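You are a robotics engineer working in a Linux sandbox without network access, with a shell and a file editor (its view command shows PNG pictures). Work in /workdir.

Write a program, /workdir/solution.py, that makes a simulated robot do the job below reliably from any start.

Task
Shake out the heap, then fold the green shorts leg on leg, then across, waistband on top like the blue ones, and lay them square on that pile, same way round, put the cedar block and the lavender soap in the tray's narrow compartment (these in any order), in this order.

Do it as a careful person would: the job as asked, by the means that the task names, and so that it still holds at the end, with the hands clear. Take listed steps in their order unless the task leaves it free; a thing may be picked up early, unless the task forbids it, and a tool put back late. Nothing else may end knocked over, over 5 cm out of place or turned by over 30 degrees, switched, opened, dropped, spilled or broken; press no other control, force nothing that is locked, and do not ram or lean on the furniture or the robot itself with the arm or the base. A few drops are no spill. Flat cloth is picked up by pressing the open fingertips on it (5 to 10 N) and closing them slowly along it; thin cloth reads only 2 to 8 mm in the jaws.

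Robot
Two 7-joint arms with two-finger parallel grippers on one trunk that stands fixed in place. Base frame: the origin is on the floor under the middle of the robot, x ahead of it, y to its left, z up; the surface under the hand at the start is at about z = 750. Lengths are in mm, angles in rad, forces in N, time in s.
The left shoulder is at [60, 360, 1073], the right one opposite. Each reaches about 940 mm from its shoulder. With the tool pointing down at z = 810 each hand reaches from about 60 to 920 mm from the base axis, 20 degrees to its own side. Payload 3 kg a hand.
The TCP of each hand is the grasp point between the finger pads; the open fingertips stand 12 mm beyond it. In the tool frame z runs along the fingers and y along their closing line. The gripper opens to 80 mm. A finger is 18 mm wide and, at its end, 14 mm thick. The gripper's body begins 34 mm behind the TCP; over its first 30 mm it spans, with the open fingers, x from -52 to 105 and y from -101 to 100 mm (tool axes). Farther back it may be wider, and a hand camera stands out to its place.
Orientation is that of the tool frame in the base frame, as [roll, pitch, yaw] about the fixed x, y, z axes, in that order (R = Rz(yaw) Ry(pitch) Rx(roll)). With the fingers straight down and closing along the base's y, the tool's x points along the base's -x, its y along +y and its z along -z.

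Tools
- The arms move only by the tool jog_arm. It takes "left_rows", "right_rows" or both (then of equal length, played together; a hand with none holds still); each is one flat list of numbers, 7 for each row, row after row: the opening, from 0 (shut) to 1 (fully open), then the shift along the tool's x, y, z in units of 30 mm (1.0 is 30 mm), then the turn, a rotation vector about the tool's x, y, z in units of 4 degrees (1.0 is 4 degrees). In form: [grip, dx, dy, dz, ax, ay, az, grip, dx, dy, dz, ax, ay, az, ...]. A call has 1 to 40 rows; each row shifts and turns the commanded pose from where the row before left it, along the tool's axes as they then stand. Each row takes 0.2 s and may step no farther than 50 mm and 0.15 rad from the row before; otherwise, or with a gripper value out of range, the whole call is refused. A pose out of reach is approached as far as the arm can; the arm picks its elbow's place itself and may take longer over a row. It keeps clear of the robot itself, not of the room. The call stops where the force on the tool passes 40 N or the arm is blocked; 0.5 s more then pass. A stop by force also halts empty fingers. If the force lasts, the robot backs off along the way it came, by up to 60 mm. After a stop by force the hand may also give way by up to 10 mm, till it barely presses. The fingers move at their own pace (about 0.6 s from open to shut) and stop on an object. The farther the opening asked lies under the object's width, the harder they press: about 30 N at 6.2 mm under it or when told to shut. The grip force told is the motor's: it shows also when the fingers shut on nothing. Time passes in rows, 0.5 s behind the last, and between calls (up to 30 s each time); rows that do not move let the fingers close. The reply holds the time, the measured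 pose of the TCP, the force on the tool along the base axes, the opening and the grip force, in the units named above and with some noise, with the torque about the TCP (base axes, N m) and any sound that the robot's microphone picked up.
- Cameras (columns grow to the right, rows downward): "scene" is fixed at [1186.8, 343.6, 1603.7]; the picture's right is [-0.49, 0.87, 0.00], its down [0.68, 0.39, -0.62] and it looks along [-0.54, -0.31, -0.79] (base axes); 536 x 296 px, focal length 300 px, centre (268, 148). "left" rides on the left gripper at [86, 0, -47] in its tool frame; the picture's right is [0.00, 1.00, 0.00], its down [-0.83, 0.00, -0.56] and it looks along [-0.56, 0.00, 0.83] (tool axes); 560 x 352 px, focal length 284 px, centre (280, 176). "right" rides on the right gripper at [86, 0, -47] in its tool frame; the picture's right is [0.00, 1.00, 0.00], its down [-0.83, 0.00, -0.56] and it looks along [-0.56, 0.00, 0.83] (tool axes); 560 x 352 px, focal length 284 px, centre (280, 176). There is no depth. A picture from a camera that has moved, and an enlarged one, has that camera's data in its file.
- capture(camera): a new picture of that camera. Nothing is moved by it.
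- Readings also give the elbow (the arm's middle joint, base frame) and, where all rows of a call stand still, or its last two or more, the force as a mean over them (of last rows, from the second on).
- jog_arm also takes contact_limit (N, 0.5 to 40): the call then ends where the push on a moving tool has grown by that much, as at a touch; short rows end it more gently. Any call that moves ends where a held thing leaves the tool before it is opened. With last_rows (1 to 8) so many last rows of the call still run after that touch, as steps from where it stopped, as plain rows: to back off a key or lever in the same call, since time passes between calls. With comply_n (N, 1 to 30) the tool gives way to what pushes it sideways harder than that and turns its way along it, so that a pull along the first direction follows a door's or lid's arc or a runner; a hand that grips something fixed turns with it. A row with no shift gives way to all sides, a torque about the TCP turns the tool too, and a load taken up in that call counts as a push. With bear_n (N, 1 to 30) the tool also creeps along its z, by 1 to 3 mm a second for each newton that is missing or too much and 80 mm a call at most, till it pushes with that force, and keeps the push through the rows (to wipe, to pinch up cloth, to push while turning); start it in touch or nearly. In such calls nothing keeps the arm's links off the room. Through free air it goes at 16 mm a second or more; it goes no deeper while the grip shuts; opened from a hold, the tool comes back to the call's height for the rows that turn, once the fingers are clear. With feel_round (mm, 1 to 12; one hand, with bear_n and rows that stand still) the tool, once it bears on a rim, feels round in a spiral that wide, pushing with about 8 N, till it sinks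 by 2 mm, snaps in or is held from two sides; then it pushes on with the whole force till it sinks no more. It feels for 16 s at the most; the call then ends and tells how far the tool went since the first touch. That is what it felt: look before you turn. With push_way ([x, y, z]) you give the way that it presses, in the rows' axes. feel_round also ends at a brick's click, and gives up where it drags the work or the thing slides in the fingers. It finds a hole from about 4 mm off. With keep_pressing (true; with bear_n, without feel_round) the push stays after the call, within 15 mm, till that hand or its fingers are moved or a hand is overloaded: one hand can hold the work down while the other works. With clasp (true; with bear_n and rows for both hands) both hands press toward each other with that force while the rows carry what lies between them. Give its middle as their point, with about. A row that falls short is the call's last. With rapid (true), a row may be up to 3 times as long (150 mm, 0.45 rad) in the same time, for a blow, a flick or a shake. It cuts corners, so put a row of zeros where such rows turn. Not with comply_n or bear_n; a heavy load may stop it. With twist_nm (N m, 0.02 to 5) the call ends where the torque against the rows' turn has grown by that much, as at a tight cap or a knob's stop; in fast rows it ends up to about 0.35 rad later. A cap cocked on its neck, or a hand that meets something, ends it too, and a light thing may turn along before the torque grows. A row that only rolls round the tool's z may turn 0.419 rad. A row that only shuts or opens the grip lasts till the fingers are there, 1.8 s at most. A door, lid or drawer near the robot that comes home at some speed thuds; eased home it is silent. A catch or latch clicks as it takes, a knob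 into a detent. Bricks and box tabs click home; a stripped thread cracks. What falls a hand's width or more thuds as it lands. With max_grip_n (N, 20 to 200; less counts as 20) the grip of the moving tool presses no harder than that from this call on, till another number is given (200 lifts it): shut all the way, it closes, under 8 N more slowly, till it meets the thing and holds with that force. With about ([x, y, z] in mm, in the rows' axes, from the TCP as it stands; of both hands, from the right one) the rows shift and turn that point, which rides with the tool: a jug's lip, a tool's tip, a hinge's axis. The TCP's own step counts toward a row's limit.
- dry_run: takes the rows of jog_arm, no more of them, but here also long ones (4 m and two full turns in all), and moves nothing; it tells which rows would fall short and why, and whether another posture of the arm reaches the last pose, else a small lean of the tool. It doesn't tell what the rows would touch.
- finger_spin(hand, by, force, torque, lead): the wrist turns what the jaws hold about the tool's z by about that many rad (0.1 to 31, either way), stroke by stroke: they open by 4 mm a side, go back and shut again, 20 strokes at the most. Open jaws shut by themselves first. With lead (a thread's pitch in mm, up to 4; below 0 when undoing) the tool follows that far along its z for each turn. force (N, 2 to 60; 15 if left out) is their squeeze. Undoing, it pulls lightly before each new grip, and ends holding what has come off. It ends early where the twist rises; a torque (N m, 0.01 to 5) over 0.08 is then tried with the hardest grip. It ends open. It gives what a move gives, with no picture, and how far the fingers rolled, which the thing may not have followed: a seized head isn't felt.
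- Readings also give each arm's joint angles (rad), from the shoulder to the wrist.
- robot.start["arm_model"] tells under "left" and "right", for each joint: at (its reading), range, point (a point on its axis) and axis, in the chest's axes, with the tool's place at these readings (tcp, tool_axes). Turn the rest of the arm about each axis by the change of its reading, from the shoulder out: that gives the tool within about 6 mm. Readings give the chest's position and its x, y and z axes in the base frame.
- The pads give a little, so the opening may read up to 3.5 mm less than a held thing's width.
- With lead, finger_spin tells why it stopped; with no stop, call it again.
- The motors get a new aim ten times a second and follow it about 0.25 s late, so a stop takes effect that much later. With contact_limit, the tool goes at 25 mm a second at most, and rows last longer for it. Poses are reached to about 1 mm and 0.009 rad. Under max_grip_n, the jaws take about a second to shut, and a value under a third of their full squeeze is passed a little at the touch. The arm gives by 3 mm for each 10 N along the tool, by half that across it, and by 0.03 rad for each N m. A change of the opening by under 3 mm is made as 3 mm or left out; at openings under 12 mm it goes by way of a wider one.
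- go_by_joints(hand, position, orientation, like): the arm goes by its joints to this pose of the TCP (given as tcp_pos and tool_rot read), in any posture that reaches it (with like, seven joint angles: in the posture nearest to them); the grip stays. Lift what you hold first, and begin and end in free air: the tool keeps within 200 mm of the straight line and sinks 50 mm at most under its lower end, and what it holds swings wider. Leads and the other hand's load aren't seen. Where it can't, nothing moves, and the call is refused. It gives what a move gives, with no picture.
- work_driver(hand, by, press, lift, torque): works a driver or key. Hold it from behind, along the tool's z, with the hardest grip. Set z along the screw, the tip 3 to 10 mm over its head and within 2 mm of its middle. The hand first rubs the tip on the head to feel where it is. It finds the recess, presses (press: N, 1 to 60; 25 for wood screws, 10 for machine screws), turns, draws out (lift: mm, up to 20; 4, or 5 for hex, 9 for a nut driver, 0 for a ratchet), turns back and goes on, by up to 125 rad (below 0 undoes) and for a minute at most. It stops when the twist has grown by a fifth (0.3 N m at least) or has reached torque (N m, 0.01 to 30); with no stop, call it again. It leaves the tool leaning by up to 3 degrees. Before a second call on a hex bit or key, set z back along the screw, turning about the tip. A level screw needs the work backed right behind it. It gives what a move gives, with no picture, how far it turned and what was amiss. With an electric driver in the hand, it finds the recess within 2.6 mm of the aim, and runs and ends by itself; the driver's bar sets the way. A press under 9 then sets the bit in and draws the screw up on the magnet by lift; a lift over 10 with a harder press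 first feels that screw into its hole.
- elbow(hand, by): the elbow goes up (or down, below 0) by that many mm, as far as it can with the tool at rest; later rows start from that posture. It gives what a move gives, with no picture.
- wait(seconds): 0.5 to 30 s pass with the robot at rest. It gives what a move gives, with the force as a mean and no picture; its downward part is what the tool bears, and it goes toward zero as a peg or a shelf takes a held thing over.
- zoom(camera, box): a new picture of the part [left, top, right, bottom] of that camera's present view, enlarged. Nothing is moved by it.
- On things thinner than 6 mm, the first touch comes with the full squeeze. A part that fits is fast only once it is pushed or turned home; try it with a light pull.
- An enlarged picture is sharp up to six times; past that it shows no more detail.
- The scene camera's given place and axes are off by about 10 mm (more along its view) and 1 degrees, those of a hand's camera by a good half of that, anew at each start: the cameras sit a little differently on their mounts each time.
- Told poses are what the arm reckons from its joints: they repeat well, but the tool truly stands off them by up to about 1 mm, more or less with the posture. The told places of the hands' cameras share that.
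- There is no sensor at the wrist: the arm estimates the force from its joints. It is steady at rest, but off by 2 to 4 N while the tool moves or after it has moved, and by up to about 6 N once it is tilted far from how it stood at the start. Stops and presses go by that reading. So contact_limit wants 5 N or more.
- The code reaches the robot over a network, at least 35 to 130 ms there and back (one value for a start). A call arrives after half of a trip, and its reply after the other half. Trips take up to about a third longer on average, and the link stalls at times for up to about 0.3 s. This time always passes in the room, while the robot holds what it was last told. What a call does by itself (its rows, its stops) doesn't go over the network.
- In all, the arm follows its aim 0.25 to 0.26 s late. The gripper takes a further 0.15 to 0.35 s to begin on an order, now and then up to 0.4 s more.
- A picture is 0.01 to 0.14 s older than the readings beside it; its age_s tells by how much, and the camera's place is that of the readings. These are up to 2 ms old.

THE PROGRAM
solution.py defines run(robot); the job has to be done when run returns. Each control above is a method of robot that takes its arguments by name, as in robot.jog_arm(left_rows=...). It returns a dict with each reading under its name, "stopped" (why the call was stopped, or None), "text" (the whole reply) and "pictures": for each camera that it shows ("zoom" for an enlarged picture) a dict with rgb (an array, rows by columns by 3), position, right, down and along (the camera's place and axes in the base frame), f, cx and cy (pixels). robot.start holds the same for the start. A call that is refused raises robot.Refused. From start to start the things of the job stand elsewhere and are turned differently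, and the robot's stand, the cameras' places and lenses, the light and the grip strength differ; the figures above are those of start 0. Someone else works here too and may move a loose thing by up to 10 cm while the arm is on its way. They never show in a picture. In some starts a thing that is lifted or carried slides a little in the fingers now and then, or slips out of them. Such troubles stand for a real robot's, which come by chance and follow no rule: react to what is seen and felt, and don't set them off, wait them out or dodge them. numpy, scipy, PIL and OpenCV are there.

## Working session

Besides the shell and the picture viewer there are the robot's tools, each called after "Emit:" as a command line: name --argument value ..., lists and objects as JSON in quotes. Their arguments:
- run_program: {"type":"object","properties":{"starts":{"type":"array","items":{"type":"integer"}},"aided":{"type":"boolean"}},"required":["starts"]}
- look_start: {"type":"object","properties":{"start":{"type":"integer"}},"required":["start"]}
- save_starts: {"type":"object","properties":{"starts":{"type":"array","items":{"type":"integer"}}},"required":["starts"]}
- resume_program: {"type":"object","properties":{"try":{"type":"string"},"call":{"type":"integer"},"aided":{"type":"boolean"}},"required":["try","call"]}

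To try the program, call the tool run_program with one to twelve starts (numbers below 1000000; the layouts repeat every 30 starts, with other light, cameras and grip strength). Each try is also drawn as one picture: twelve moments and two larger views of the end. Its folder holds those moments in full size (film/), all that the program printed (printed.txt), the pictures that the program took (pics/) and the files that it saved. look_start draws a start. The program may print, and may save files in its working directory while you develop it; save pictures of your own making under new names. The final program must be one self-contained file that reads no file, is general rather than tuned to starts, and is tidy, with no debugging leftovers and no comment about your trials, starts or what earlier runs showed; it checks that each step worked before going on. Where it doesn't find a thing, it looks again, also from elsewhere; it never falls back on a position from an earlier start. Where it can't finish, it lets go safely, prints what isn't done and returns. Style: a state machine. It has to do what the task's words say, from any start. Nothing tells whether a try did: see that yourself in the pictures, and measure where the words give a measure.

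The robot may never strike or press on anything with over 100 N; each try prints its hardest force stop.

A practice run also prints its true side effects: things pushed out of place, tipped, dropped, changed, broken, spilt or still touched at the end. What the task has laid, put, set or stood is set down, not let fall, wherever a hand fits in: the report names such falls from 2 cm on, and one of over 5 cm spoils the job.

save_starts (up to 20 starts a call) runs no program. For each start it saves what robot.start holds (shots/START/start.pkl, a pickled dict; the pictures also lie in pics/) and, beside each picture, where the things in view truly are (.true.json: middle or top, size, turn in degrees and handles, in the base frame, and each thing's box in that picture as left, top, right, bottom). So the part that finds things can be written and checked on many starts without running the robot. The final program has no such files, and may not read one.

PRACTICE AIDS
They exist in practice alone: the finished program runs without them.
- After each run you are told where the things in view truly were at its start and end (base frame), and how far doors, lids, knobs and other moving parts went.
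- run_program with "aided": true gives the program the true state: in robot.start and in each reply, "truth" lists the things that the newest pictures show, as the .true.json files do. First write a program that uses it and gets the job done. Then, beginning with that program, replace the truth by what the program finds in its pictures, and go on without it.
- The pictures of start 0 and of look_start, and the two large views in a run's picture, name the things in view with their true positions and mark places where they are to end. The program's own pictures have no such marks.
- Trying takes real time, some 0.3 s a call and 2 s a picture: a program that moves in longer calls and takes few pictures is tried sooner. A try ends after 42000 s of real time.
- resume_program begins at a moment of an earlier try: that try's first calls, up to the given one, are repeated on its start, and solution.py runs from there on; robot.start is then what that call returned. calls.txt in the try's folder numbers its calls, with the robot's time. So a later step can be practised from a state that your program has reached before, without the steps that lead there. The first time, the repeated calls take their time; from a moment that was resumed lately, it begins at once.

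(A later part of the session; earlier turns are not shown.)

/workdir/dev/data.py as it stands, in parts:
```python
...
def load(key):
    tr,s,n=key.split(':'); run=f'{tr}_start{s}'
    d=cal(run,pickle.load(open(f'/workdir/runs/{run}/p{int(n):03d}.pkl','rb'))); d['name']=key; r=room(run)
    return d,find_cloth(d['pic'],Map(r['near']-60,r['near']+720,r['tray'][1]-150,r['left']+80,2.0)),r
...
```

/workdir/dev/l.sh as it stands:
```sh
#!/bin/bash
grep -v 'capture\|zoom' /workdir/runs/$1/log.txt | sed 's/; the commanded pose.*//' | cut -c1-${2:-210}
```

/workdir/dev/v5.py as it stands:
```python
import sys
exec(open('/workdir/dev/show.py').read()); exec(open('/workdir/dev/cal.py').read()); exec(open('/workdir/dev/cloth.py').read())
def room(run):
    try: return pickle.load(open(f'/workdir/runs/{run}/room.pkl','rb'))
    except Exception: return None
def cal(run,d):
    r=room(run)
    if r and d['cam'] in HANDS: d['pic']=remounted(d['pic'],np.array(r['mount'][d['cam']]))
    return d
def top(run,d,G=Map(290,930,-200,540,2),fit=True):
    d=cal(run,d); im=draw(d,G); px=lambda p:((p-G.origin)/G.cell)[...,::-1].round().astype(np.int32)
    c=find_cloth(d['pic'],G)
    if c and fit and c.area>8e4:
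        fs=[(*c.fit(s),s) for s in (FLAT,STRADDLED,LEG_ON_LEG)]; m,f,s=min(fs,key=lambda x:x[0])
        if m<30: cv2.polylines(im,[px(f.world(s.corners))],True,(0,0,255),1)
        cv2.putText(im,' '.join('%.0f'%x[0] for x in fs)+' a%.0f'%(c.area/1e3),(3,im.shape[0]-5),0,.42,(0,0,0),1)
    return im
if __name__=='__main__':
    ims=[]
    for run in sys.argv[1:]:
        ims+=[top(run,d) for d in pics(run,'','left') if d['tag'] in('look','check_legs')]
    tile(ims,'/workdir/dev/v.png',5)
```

```bash
cd /workdir; cat dev/data.py dev/v7.py dev/v6.py dev/e10m.py dev/e8m.py; ls; ls tries 2>/dev/null | tail -40
```

```text
import sys
exec(open('/workdir/dev/v5.py').read().split("if __name__")[0])
def load(key):
    tr,s,n=key.split(':'); run=f'{tr}_start{s}'
    d=cal(run,pickle.load(open(f'/workdir/runs/{run}/p{int(n):03d}.pkl','rb'))); d['name']=key; r=room(run)
    return d,find_cloth(d['pic'],Map(r['near']-60,r['near']+720,r['tray'][1]-150,r['left']+80,2.0)),r
SETS={'HH':'4:43 5:59 6:91 7:59 8:43 8:91 10:67 23:59','WW':'4:59 4:84 5:75 7:75 8:59 10:83 23:75','DG':'3:75 5:43 5:91 7:43 7:91 8:75 9:75 10:51 10:99 12:43 23:43',
'AW':'6:43 9:43 11:43 12:75','TW':'3:59 3:91 9:91','SE':'9:59','XX':'3:43 6:59 11:59 11:80 12:59 12:91'}
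SETS={k:['015:'+x for x in v.split()] for k,v in SETS.items()}
exec(open('/workdir/dev/v5.py').read().split("if __name__")[0])
import glob,os
tr=sys.argv[1]; N=int(os.environ.get('N',7)); rows=[]
for s in sys.argv[2:]:
    run=f'{tr}_start{s}'
    ims=[top(run,d,Map(300,920,-170,540,2.6)) for d in pics(run,'','left') if d['tag'] in('look','check_legs')][int(os.environ.get('F',1)):][:N]
    ims+=[np.zeros_like(ims[0])]*(N-len(ims)); cv2.putText(ims[0],s,(3,40),0,.8,(0,255,255),2)
    rows+=ims
tile(rows,'/workdir/dev/v.png',N)
exec(open('/workdir/dev/v5.py').read().split("if __name__")[0])
BLUE=np.array([[0,0],[0,-192],[-40,-194],[-150,-243],[-268,-274],[-268,0]]); BLUE2=np.array([[-268,-274],[-72,-286],[-72,-215]])
def pile(run,d,z=805):
    r=room(run); x,y=r['tray'][:2]; G=Map(x-200,x+200,y-240,y+200,0.8); d=cal(run,d); im=draw(d,G,z)
    px=lambda p:((np.array(p)-G.origin)/G.cell)[...,::-1].round().astype(np.int32); f=Frame(r['pile'][:2],r['pile'][2])
    cv2.polylines(im,[px(f.world(BLUE))],True,(0,0,255),1); cv2.polylines(im,[px(f.world(BLUE2))],False,(0,0,255),1)
    return im
if __name__=='__main__':
    ims=[]
    for run in sys.argv[1:]:
        for d in pics(run):
            if d['tag']=='check_legs': ims.append(top(run,d,Map(320,760,-100,500,1.09)))
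            if d['tag']=='check_pile' and d['pic']['f']<400: ims.append(pile(run,d))
            if d['tag'] in('lifted','laid','side') and len(sys.argv)<3: ims.append(draw(d))
    tile(ims,'/workdir/dev/v.png',3)

JOB=[]
def mock_setup(r):
    r.start['pictures']={'scene':r.start['pictures']['scene']}
    def poly():
        j=JOB[0]; t=j.arms.tag; n=getattr(j,'count',{}).get('look',0)
        if j.tray is None: return None
        f=Frame([j.near+480,j.tray.corners()[:,1].max()+320],0)
        if t in('take_tail','change_hold','shake_out'): return [[480,-20],[560,60],[600,330],[480,330],[430,80]],755
        if t in('check_legs',): return Frame([j.near+55,j.left-90],90).world(LEG_ON_LEG.corners),755
        if t in('check_pile',): return j.pile.world([[0,0],[0,-190],[-265,-270],[-265,0]]),800
        if n<=1: return [[480,0],[680,30],[700,200],[520,230],[450,120]],755
        if n==2: return f.world([[0,250],[-30,0],[0,-250],[-330,-100],[-300,200]]),755
        if n==3: return Frame(f.world([-380,0]),180).world(STRADDLED.corners),755
        if n==4: return f.world(FLAT.corners),755
    r.poly=poly
    r.shut=lambda:JOB[0].plan.width if JOB[0].arms.tag.endswith('_block') else 4.
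def run(robot):
    job=Job(robot); JOB[:]=[job]
    job.run(job.survey,lambda j,n: n in('let_go','fold_legs'))

JOB=[]
def mock_setup(r):
    r.start['pictures']={'scene':r.start['pictures']['scene']}
    def poly():
        j=JOB[0]; t=j.arms.tag
        if j.tray is None: return None
        f=Frame([j.near+480,j.tray.corners()[:,1].max()+320],0)
        if t in('look','fold_legs'): return f.world(FLAT.corners),755
        if t in('check_legs',): return Frame([j.near+55,j.left-90],90).world(LEG_ON_LEG.corners),755
        if t in('check_pile',): return j.pile.world([[0,0],[0,-190],[-265,-270],[-265,0]]),800
    r.poly=poly
    r.shut=lambda:JOB[0].plan.width if JOB[0].arms.tag.endswith('_block') else 4.
    jog=r.jog_arm
    def jog2(**k):
        out=jog(**k); j=JOB[0]
        if j.arms.tag=='put_block' and 'contact_limit' in k:
            for t in r.truth:
                if t['name']==j.loose[0]: t['centre']=list(r.cmd['right'][0]); t['yaw']=90.*(j.plan.width<50); t['foot_top_z']=[756,779]
        return out
    r.jog_arm=jog2
def run(robot):
    job=Job(robot); JOB[:]=[job]; A=job.arms; A.tag='survey'; job.survey(); A.tag='look'
    job.variant=(0.,18.,8.); job.held=('waist',[])
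    job.run(job.look,lambda j,n: n in('let_go','take_pair'))
__pycache__
dev
pics
runs
shots
solution.py
start0
```

```bash
cd /workdir; cat dev/v5.py; N=5 python3 dev/v7.py 015 3 4 5 6 7 9 11 12; ls runs | tail -20
```

```text
import sys
exec(open('/workdir/dev/show.py').read()); exec(open('/workdir/dev/cal.py').read()); exec(open('/workdir/dev/cloth.py').read())
def room(run):
    try: return pickle.load(open(f'/workdir/runs/{run}/room.pkl','rb'))
    except Exception: return None
def cal(run,d):
    r=room(run)
    if r and d['cam'] in HANDS: d['pic']=remounted(d['pic'],np.array(r['mount'][d['cam']]))
    return d
def top(run,d,G=Map(290,930,-200,540,2),fit=True):
    d=cal(run,d); im=draw(d,G); px=lambda p:((p-G.origin)/G.cell)[...,::-1].round().astype(np.int32)
    c=find_cloth(d['pic'],G)
    if c and fit and c.area>8e4:
        fs=[(*c.fit(s),s) for s in (FLAT,STRADDLED,LEG_ON_LEG)]; m,f,s=min(fs,key=lambda x:x[0])
        if m<30: cv2.polylines(im,[px(f.world(s.corners))],True,(0,0,255),1)
        cv2.putText(im,' '.join('%.0f'%x[0] for x in fs)+' a%.0f'%(c.area/1e3),(3,im.shape[0]-5),0,.42,(0,0,0),1)
    return im
if __name__=='__main__':
    ims=[]
    for run in sys.argv[1:]:
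        ims+=[top(run,d) for d in pics(run,'','left') if d['tag'] in('look','check_legs')]
    tile(ims,'/workdir/dev/v.png',5)
010_start1
011_start1
012_start1
013_start1
014_start1
015_start10
015_start11
015_start12
015_start2
015_start23
015_start3
015_start4
015_start5
015_start6
015_start7
015_start8
015_start9
016_start4
017_start4
018_start4
```

View /workdir/dev/v.png

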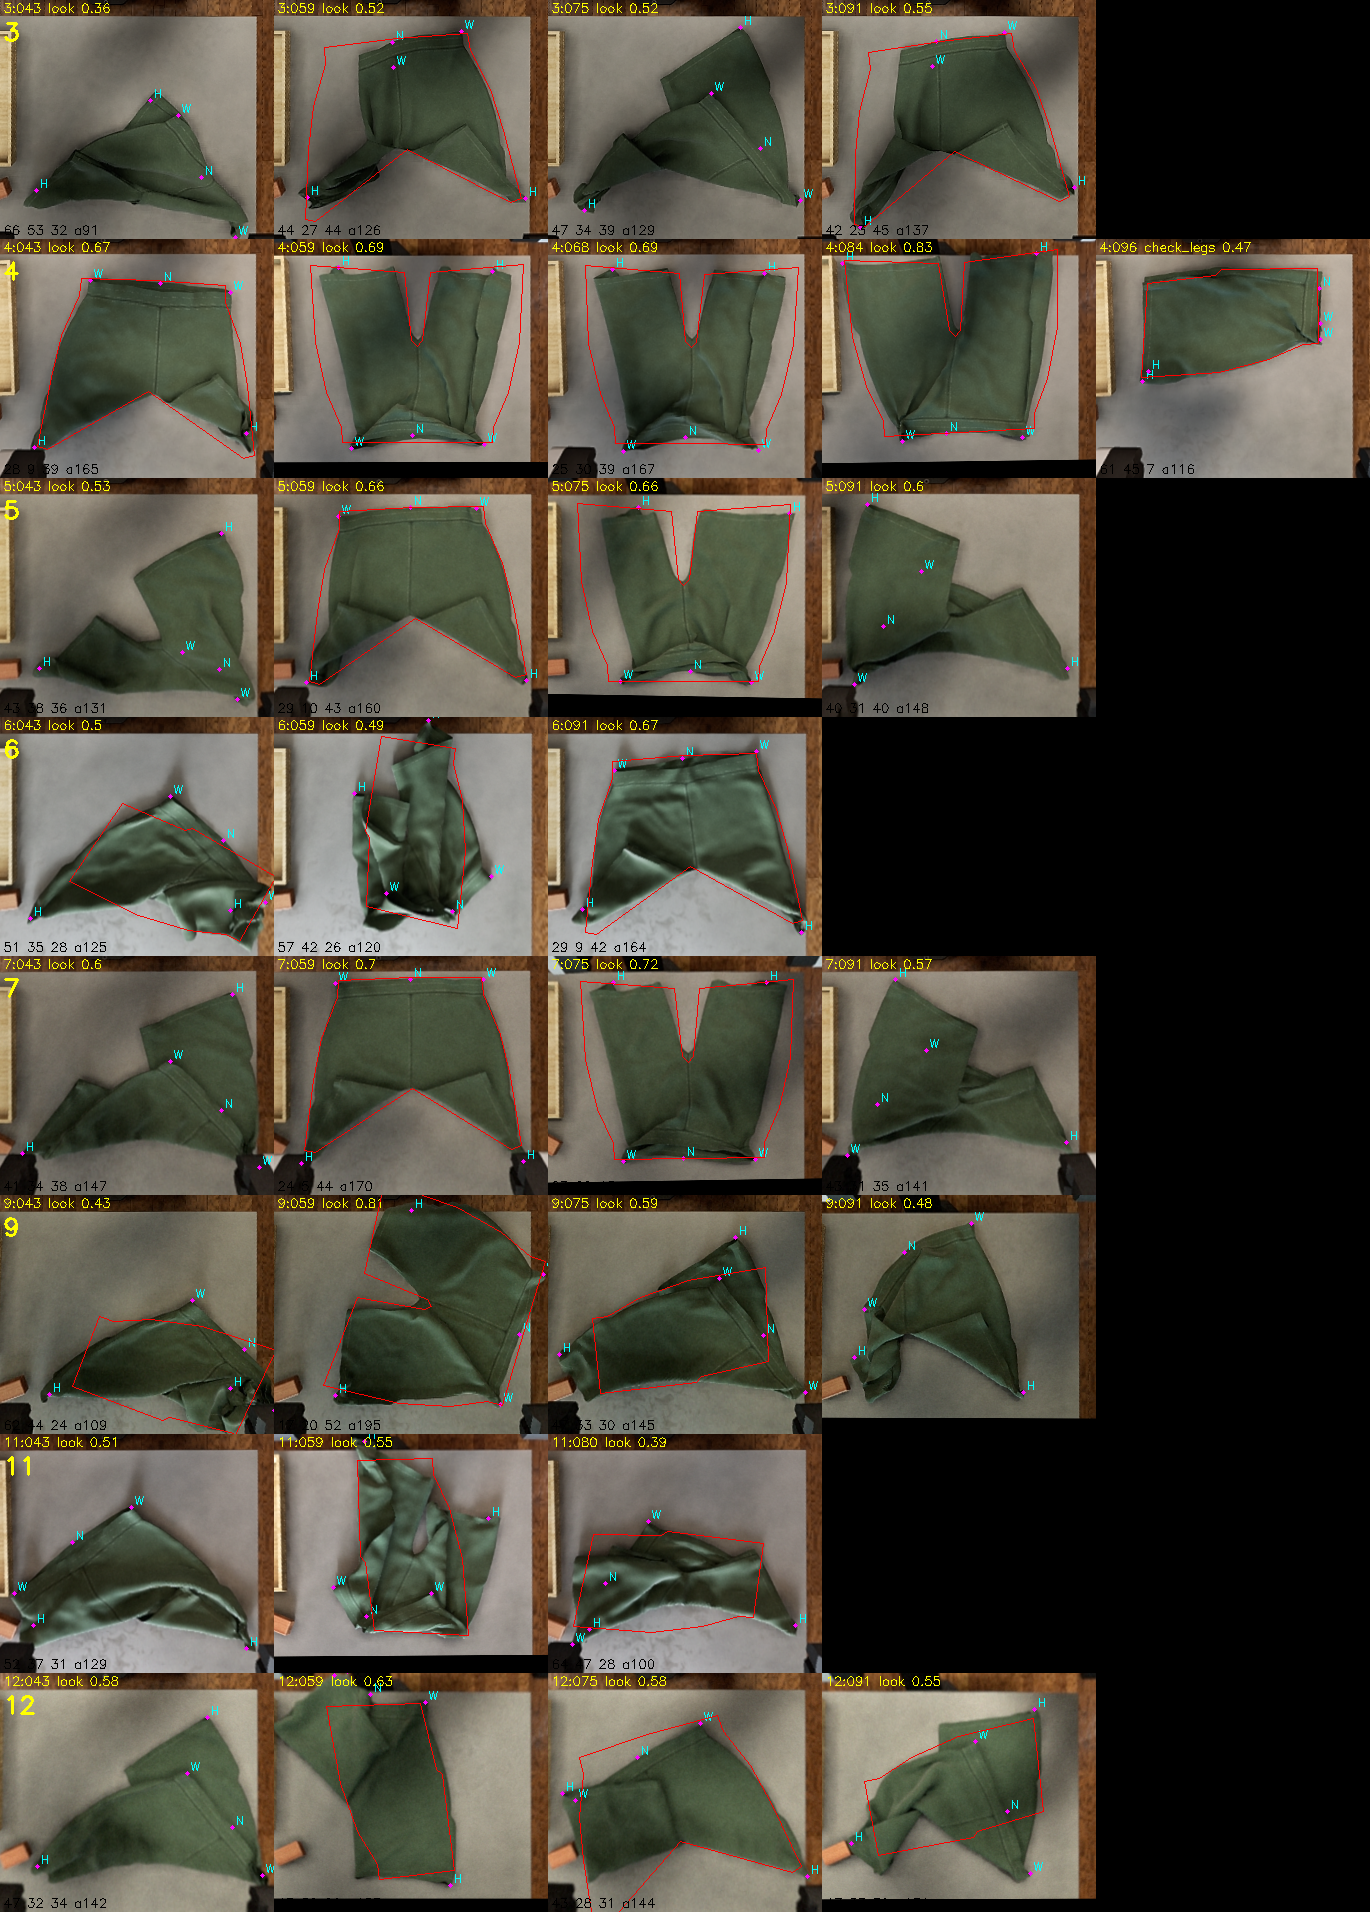

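```bash
cd /workdir; ls runs/015_start4 | head -8; ls runs/015_start4/ | grep -v pkl; python3 - <<'E'
import pickle,glob
for s in (4,23):
    fs=sorted(glob.glob(f'/workdir/runs/015_start{s}/p*.pkl'))
    d=pickle.load(open(fs[-1],'rb'))
    for t in d['truth']:
        if 'shorts' in t['name']: print(s,{k:v for k,v in t.items() if k not in('box','boxes')})
E
python3 dev/v6.py 015_start4 015_start23
```

```text
calls.txt
film
film.png
log.txt
p002.pkl
p003.pkl
p005.pkl
p006.pkl
calls.txt
film
film.png
log.txt
pics
printed.txt
solution.py
4 {'name': 'green shorts', 'centre': [506.0, -374.0, 799.0], 'corners': [[600.0, -528.0, 800.0], [641.0, -242.0, 794.0], [388.0, -244.0, 806.0], [398.0, -520.0, 808.0]], 'top_z': 834.0, 'own_corners': [[600.0, -528.0, 800.0], [594.0, -514.0, 815.0], [653.0, -388.0, 790.0], [642.0, -419.0, 806.0]], 'lies_open': 0.29, 'neck': [637.0, -276.0, 802.0]}
4 {'name': 'folded blue shorts', 'centre': [537.0, -391.0, 780.0], 'size': [317.0, 278.0, 16.0], 'yaw': -87.0, 'tilt': 0, 'foot_top_z': [772.0, 788.0]}
4 {'name': 'folded blue shorts', 'centre': [522.0, -402.0, 764.0], 'size': [317.0, 278.0, 16.0], 'yaw': -89.0, 'tilt': 0, 'foot_top_z': [753.0, 774.0]}
23 {'name': 'green shorts', 'centre': [557.0, -434.0, 798.0], 'corners': [[704.0, -324.0, 801.0], [452.0, -295.0, 801.0], [438.0, -568.0, 798.0], [645.0, -594.0, 791.0]], 'top_z': 824.0, 'own_corners': [[632.0, -585.0, 814.0], [645.0, -594.0, 791.0], [687.0, -505.0, 805.0], [700.0, -470.0, 789.0]], 'lies_open': 0.29, 'neck': [704.0, -324.0, 801.0]}
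23 {'name': 'folded blue shorts', 'centre': [586.0, -452.0, 780.0], 'size': [317.0, 278.0, 16.0], 'yaw': -90.0, 'tilt': 0, 'foot_top_z': [772.0, 788.0]}
23 {'name': 'folded blue shorts', 'centre': [569.0, -464.0, 764.0], 'size': [317.0, 278.0, 16.0], 'yaw': -91.0, 'tilt': 0, 'foot_top_z': [753.0, 774.0]}
```

View /workdir/dev/v.png

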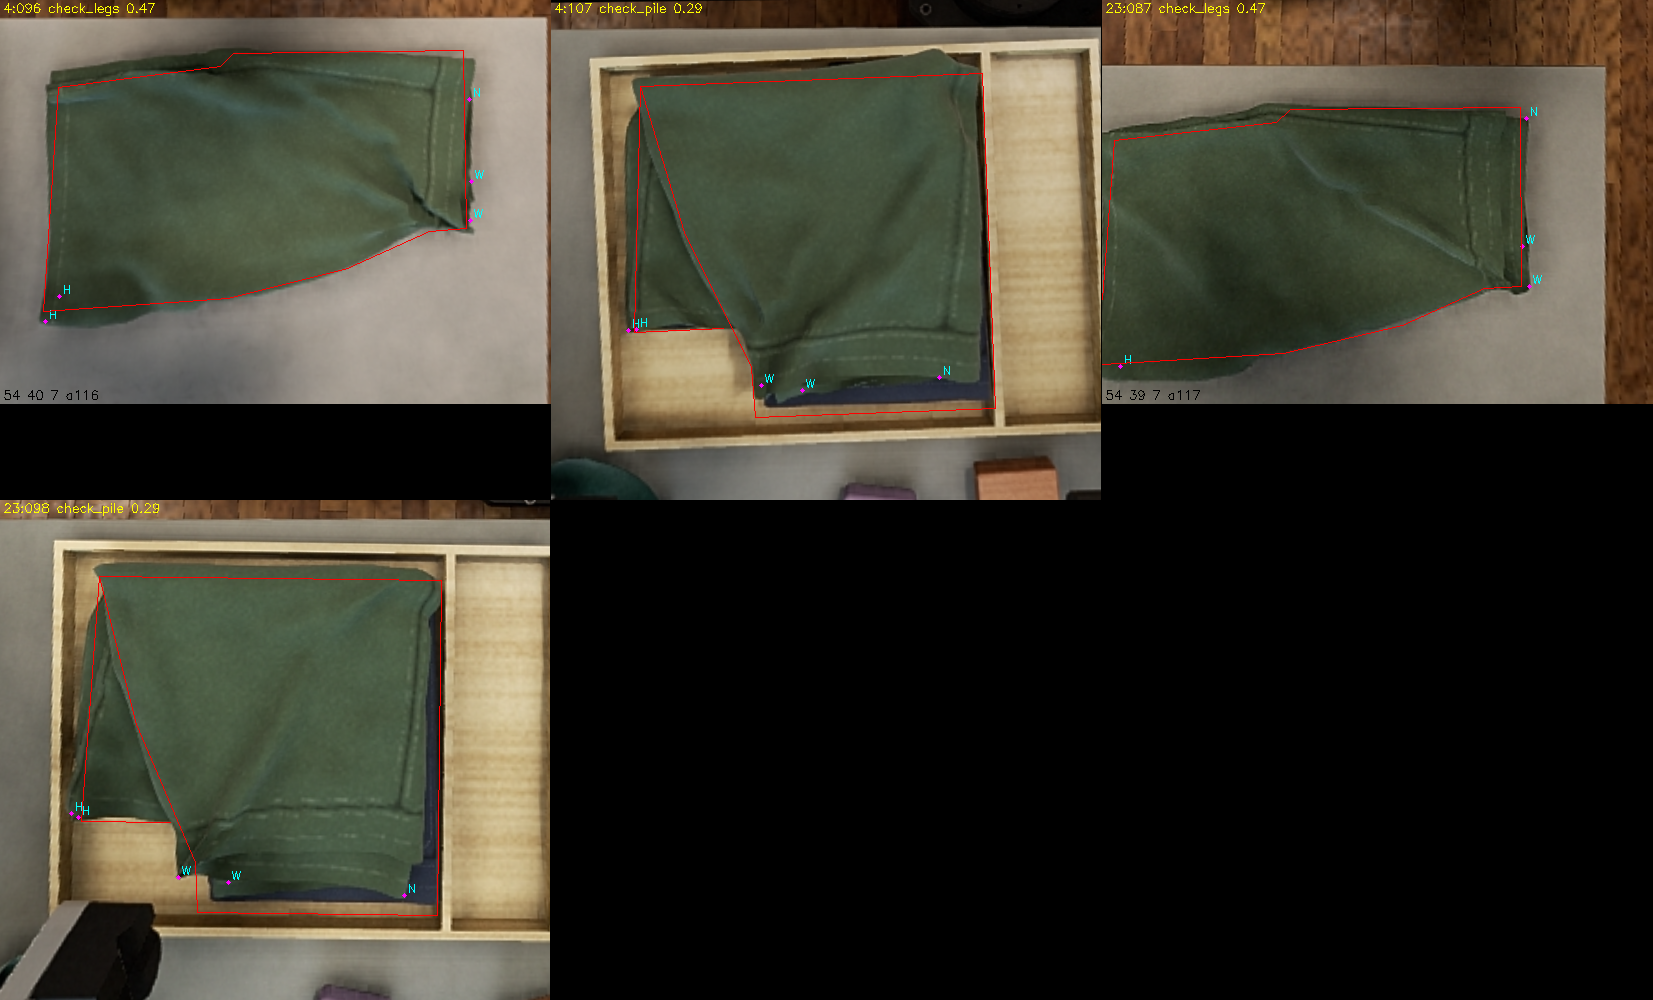

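```bash
cd /workdir; for r in runs/0*; do grep -H ' fold_legs ' $r/log.txt 2>/dev/null | awk -v r=$r '{for(i=1;i<=NF;i++) if($i ~ /^g[0-9]/) printf "%s ", $i; printf "| "} END{if(NR) print r}'; done | cut -c1-260; dev/l.sh 015_start4 200 | tail -42
```

```text
g76.0 g79.8 | g76.0 g79.8 | g76.0 g75.6 | g76.0 g75.6 | g8.4 g6.1 | g4.2 g6.5 | g35.7 g36.1 | runs/011_start1
g80.2 g79.8 | g80.2 g79.8 | g80.2 g35.0 | g80.2 g80.2 | g80.2 g80.2 | g80.2 g80.2 | g3.4 g6.5 | g3.0 g2.3 | g3.0 g2.3 | g3.0 g2.3 | g36.1 g36.5 | runs/012_start1
g80.2 g79.8 | g80.2 g79.8 | g80.2 g35.3 | g80.2 g80.2 | g80.2 g80.2 | g80.2 g80.2 | g7.2 g4.6 | g4.2 g4.2 | g4.2 g4.2 | g4.2 g4.2 | g36.1 g36.1 | runs/013_start1
g80.2 g79.8 | g80.2 g79.8 | g80.2 g35.0 | g80.2 g80.2 | g80.2 g80.2 | g3.4 g4.2 | g3.4 g4.2 | g3.4 g4.2 | g3.4 g4.2 | g36.5 g36.1 | runs/014_start1
g80.0 g79.5 | g80.0 g79.5 | g80.0 g35.2 | g80.0 g80.0 | g80.0 g80.0 | g5.6 g6.7 | g5.4 g4.3 | g5.4 g4.3 | g5.4 g4.5 | g35.5 g35.5 | runs/015_start23
g79.9 g79.9 | g79.9 g79.9 | g79.9 g35.1 | g79.9 g79.9 | g79.9 g79.9 | g6.3 g3.7 | g5.5 g3.7 | g5.5 g3.7 | g5.5 g3.7 | g36.3 g35.9 | runs/015_start4
[92 199.2s 3952r] fold_legs L(739 373 1094) g5.5 f(-0 -4 -0) R(741 66 1096) g3.7 f(-0 0 -2) | 699 7 822 / 652 -26 856 / 684 414 979 / 723 408 942 / 744 407 1079 0.22 1115.0 
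[93 203.0s 4058r] fold_legs L(419 373 775) g5.5 f(-0 -2 1) R(419 64 777) g3.7 f(1 0 3) | 666 -48 763 / 644 -37 751 / 518 413 753 / 550 405 775 / 425 407 763 0.43 807.0 
[94 204.1s 4090r] fold_legs L(418 372 774) g36.3 f(-0 -2 -3) R(419 65 775) g35.9 f(-1 0 1) | 666 -48 763 / 644 -37 751 / 518 414 753 / 553 404 774 / 435 407 764 0.46 806.0 
[95 206.3s 4119r] check_legs L(453 191 1260) g79.9 f(1 -1 -2) R(534 -339 1125) g79.5 f(-1 2 1) | 666 -48 763 / 644 -37 751 / 518 414 753 / 553 404 775 / 427 408 763 0.47 806.0 
  # leg on leg 7.214 [373.8 404.7] 90.91 115992.0
  # across 4.974 {'left': np.float64(5.646575265113903), 'right': np.float64(-264.4781421563717)} {'left': (array([390.1, 155.9]), np.float64(0.909525208834296), array([0., 0.])), 'right': (array([624
[98 210.1s 4124r] fold_across L(389 156 833) g75.8 f(-1 -2 -1) R(624 158 834) g75.8 f(-1 1 -0) | 666 -48 763 / 644 -37 751 / 518 414 753 / 553 404 775 / 427 408 763 0.47 806.0 
[99 212.0s 4152r] fold_across L(389 156 770) g75.8 f(-2 -1 2) R(624 159 770) g75.8 f(-1 0 1) | 666 -48 763 / 644 -37 751 / 518 413 753 / 552 403 776 / 426 406 763 0.48 807.0 
[100 216.0s 4260r] fold_across L(390 156 765) g7.0 f(-0 -2 9) R(624 160 767) g7.4 f(-0 1 7) | 670 -23 762 / 648 -12 751 / 517 391 753 / 550 379 778 / 421 379 763 0.43 806.0 
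[101 220.5s 4391r] fold_across L(508 274 1089) g4.1 f(0 -2 -2) R(507 41 1088) g6.7 f(-1 0 1) | 498 9 884 / 530 27 893 / 478 146 841 / 531 114 851 / 544 250 857 0.09 1107.0 
[102 226.4s 4557r] lay_on_pile L(330 -264 1088) g4.1 f(-0 -2 -4) R(339 -498 1091) g6.7 f(-1 0 -0) | 333 -533 887 / 365 -517 895 / 324 -395 843 / 376 -422 857 / 383 -285 866 0.1 1110.0 
[103 228.8s 4632r] lay_on_pile L(405 -262 809) g4.4 f(1 -2 4) R(416 -498 811) g7.0 f(2 1 6) | 600 -527 800 / 594 -514 816 / 654 -388 790 / 641 -419 806 / 637 -276 803 0.28 835.0 
[104 230.8s 4709r] lay_on_pile L(406 -262 810) g30.3 f(0 -2 -1) R(416 -498 811) g30.0 f(-1 0 -1) | 600 -528 800 / 594 -514 816 / 653 -388 790 / 642 -419 805 / 637 -276 802 0.29 833.0 
[105 232.8s 4750r] lay_on_pile L(360 -263 841) g30.3 f(-0 -2 -2) R(371 -498 844) g30.0 f(-0 2 1) | 600 -528 800 / 594 -514 815 / 653 -388 790 / 642 -419 806 / 637 -276 802 0.29 834.0 
[106 235.7s 4753r] check_pile L(454 188 1261) g79.9 f(1 -2 -1) R(533 -341 1124) g79.5 f(-1 2 2) | 600 -528 800 / 594 -514 815 / 653 -388 790 / 642 -419 806 / 637 -276 802 0.29 834.0 
  # packet [-288.6 -292.6] [-10.8  -3.3] 68679.0
[108 237.5s 4756r] seek_block L(454 188 1262) g79.9 f(-1 -3 -0) R(719 -170 999) g79.5 f(-0 0 2) | 600 -528 800 / 594 -514 815 / 653 -388 790 / 642 -419 806 / 637 -276 802 0.29 834.0 
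  # carry cedar block [ 753.3 -201.7] 93.919 {'take': Way([ 753. -202.  767.],184,[20.  1.],1.0), 'put': Way([ 480. -170.  773.],92,[  1. -20.],None), 'width': np.float64(70.0)}
[110 240.2s 4759r] take_block L(454 188 1261) g79.9 f(-0 -2 -0) R(753 -204 864) g79.5 f(-1 1 -0) | 600 -528 800 / 594 -514 815 / 653 -388 790 / 642 -419 806 / 637 -276 802 0.29 834.0 
  # carry cedar block [ 753.2 -202. ] 93.684 {'take': Way([ 753. -202.  767.],184,[20.  1.],1.0), 'put': Way([ 480. -170.  773.],92,[  1. -20.],None), 'width': np.float64(70.0)}
[112 241.8s 4762r] take_block L(454 188 1261) g79.9 f(0 -3 -0) R(753 -203 798) g79.5 f(-1 -1 1) | 600 -528 800 / 594 -514 815 / 653 -388 790 / 642 -419 806 / 637 -276 802 0.29 834.0 
[113 243.8s 4764r] take_block L(454 188 1261) g79.9 f(1 -3 -1) R(753 -204 765) g79.5 f(-2 -1 5) | 600 -528 800 / 594 -514 815 / 653 -388 790 / 642 -419 806 / 637 -276 802 0.29 834.0 
[114 245.7s 4767r] take_block L(454 188 1261) g79.9 f(1 -3 -1) R(752 -204 765) g69.9 f(-0 2 5) | 600 -528 800 / 594 -514 815 / 653 -388 790 / 642 -419 806 / 637 -276 802 0.29 834.0 
[115 250.8s 4778r] put_block L(454 188 1261) g79.9 f(0 -1 1) R(480 -172 797) g69.9 f(-1 1 2) | 600 -528 800 / 594 -514 815 / 653 -388 790 / 642 -419 806 / 637 -276 802 0.29 834.0 
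[116 253.1s 4783r] put_block L(454 188 1261) g79.9 f(-0 -2 -2) R(479 -172 771) g69.9 f(-2 -0 2) | 600 -528 800 / 594 -514 815 / 653 -388 790 / 642 -419 806 / 637 -276 802 0.29 834.0 stopped in row 9 (
[117 254.3s 4786r] put_block L(454 188 1261) g79.9 f(-0 -3 -2) R(479 -172 771) g79.9 f(-2 -0 2) | 600 -528 800 / 594 -514 815 / 653 -388 790 / 642 -419 806 / 637 -276 802 0.29 834.0 
[118 255.5s 4788r] put_block L(454 188 1261) g79.9 f(-0 -2 -2) R(481 -170 873) g79.9 f(-1 2 2) | 600 -528 800 / 594 -514 815 / 653 -388 790 / 642 -419 806 / 637 -276 802 0.29 834.0 
  # put [-48.6 172.6]
[120 257.3s 4791r] seek_block L(454 188 1261) g79.9 f(1 -1 -0) R(720 -166 1003) g79.9 f(-2 1 0) | 600 -528 800 / 594 -514 815 / 653 -388 790 / 642 -419 806 / 637 -276 802 0.29 834.0 
  # carry lavender soap [ 777.6 -322.2] 84.605 {'take': Way([ 778. -322.  767.],175,[0. 0.],1.0), 'put': Way([ 600. -165.  773.],-88,[0. 0.],None), 'width': np.float64(66.0)}
[122 259.9s 4794r] take_block L(454 188 1261) g79.9 f(0 -2 -1) R(778 -321 867) g79.9 f(-1 -1 1) | 600 -528 800 / 594 -514 815 / 653 -388 790 / 642 -419 806 / 637 -276 802 0.29 834.0 
  # carry lavender soap [ 778.5 -324.1] 85.362 {'take': Way([ 779. -324.  767.],175,[0. 0.],1.0), 'put': Way([ 600. -165.  773.],-88,[0. 0.],None), 'width': np.float64(66.0)}
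[124 262.2s 4797r] take_block L(454 188 1261) g79.9 f(1 -1 -1) R(780 -324 801) g79.9 f(-2 0 1) | 600 -528 800 / 594 -514 815 / 653 -388 790 / 642 -419 806 / 637 -276 802 0.29 834.0 
[125 264.2s 4799r] take_block L(454 188 1261) g79.9 f(2 -3 0) R(779 -323 767) g79.9 f(0 1 3) | 600 -528 800 / 594 -514 815 / 653 -388 790 / 642 -419 806 / 637 -276 802 0.29 834.0 
[126 266.0s 4802r] take_block L(454 188 1261) g79.9 f(2 -3 0) R(779 -323 767) g66.2 f(-0 1 3) | 600 -528 800 / 594 -514 815 / 653 -388 790 / 642 -419 806 / 637 -276 802 0.29 834.0 
[127 274.6s 4819r] put_block L(454 188 1261) g79.9 f(0 -4 -1) R(614 -93 815) g66.2 f(-0 1 0) | 600 -528 800 / 594 -514 815 / 653 -388 790 / 642 -419 806 / 637 -276 802 0.29 834.0 
[128 276.7s 4823r] put_block L(454 187 1261) g79.9 f(-0 -2 -1) R(602 -165 801) g66.2 f(-0 1 1) | 600 -528 800 / 594 -514 815 / 653 -388 790 / 642 -419 806 / 637 -276 802 0.29 834.0 
[129 279.2s 4829r] put_block L(454 188 1261) g79.9 f(0 -2 -2) R(601 -165 773) g66.2 f(-0 -1 2) | 600 -528 800 / 594 -514 815 / 653 -388 790 / 642 -419 806 / 637 -276 802 0.29 834.0 stopped in row 9 (r
[130 280.4s 4832r] put_block L(454 188 1261) g79.9 f(0 -2 -2) R(601 -165 773) g79.9 f(0 -0 1) | 600 -528 800 / 594 -514 815 / 653 -388 790 / 642 -419 806 / 637 -276 802 0.29 834.0 
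[131 281.6s 4833r] put_block L(454 188 1261) g79.9 f(-0 -0 -0) R(600 -166 873) g79.9 f(0 2 1) | 600 -528 800 / 594 -514 815 / 653 -388 790 / 642 -419 806 / 637 -276 802 0.29 834.0 
  # put [ 76.6 177.9]
[133 284.5s 4837r] finish L(454 189 1261) g79.9 f(0 -2 -2) R(534 -339 1125) g79.9 f(1 1 1) | 600 -528 800 / 594 -514 815 / 653 -388 790 / 642 -419 806 / 637 -276 802 0.29 834.0 
```

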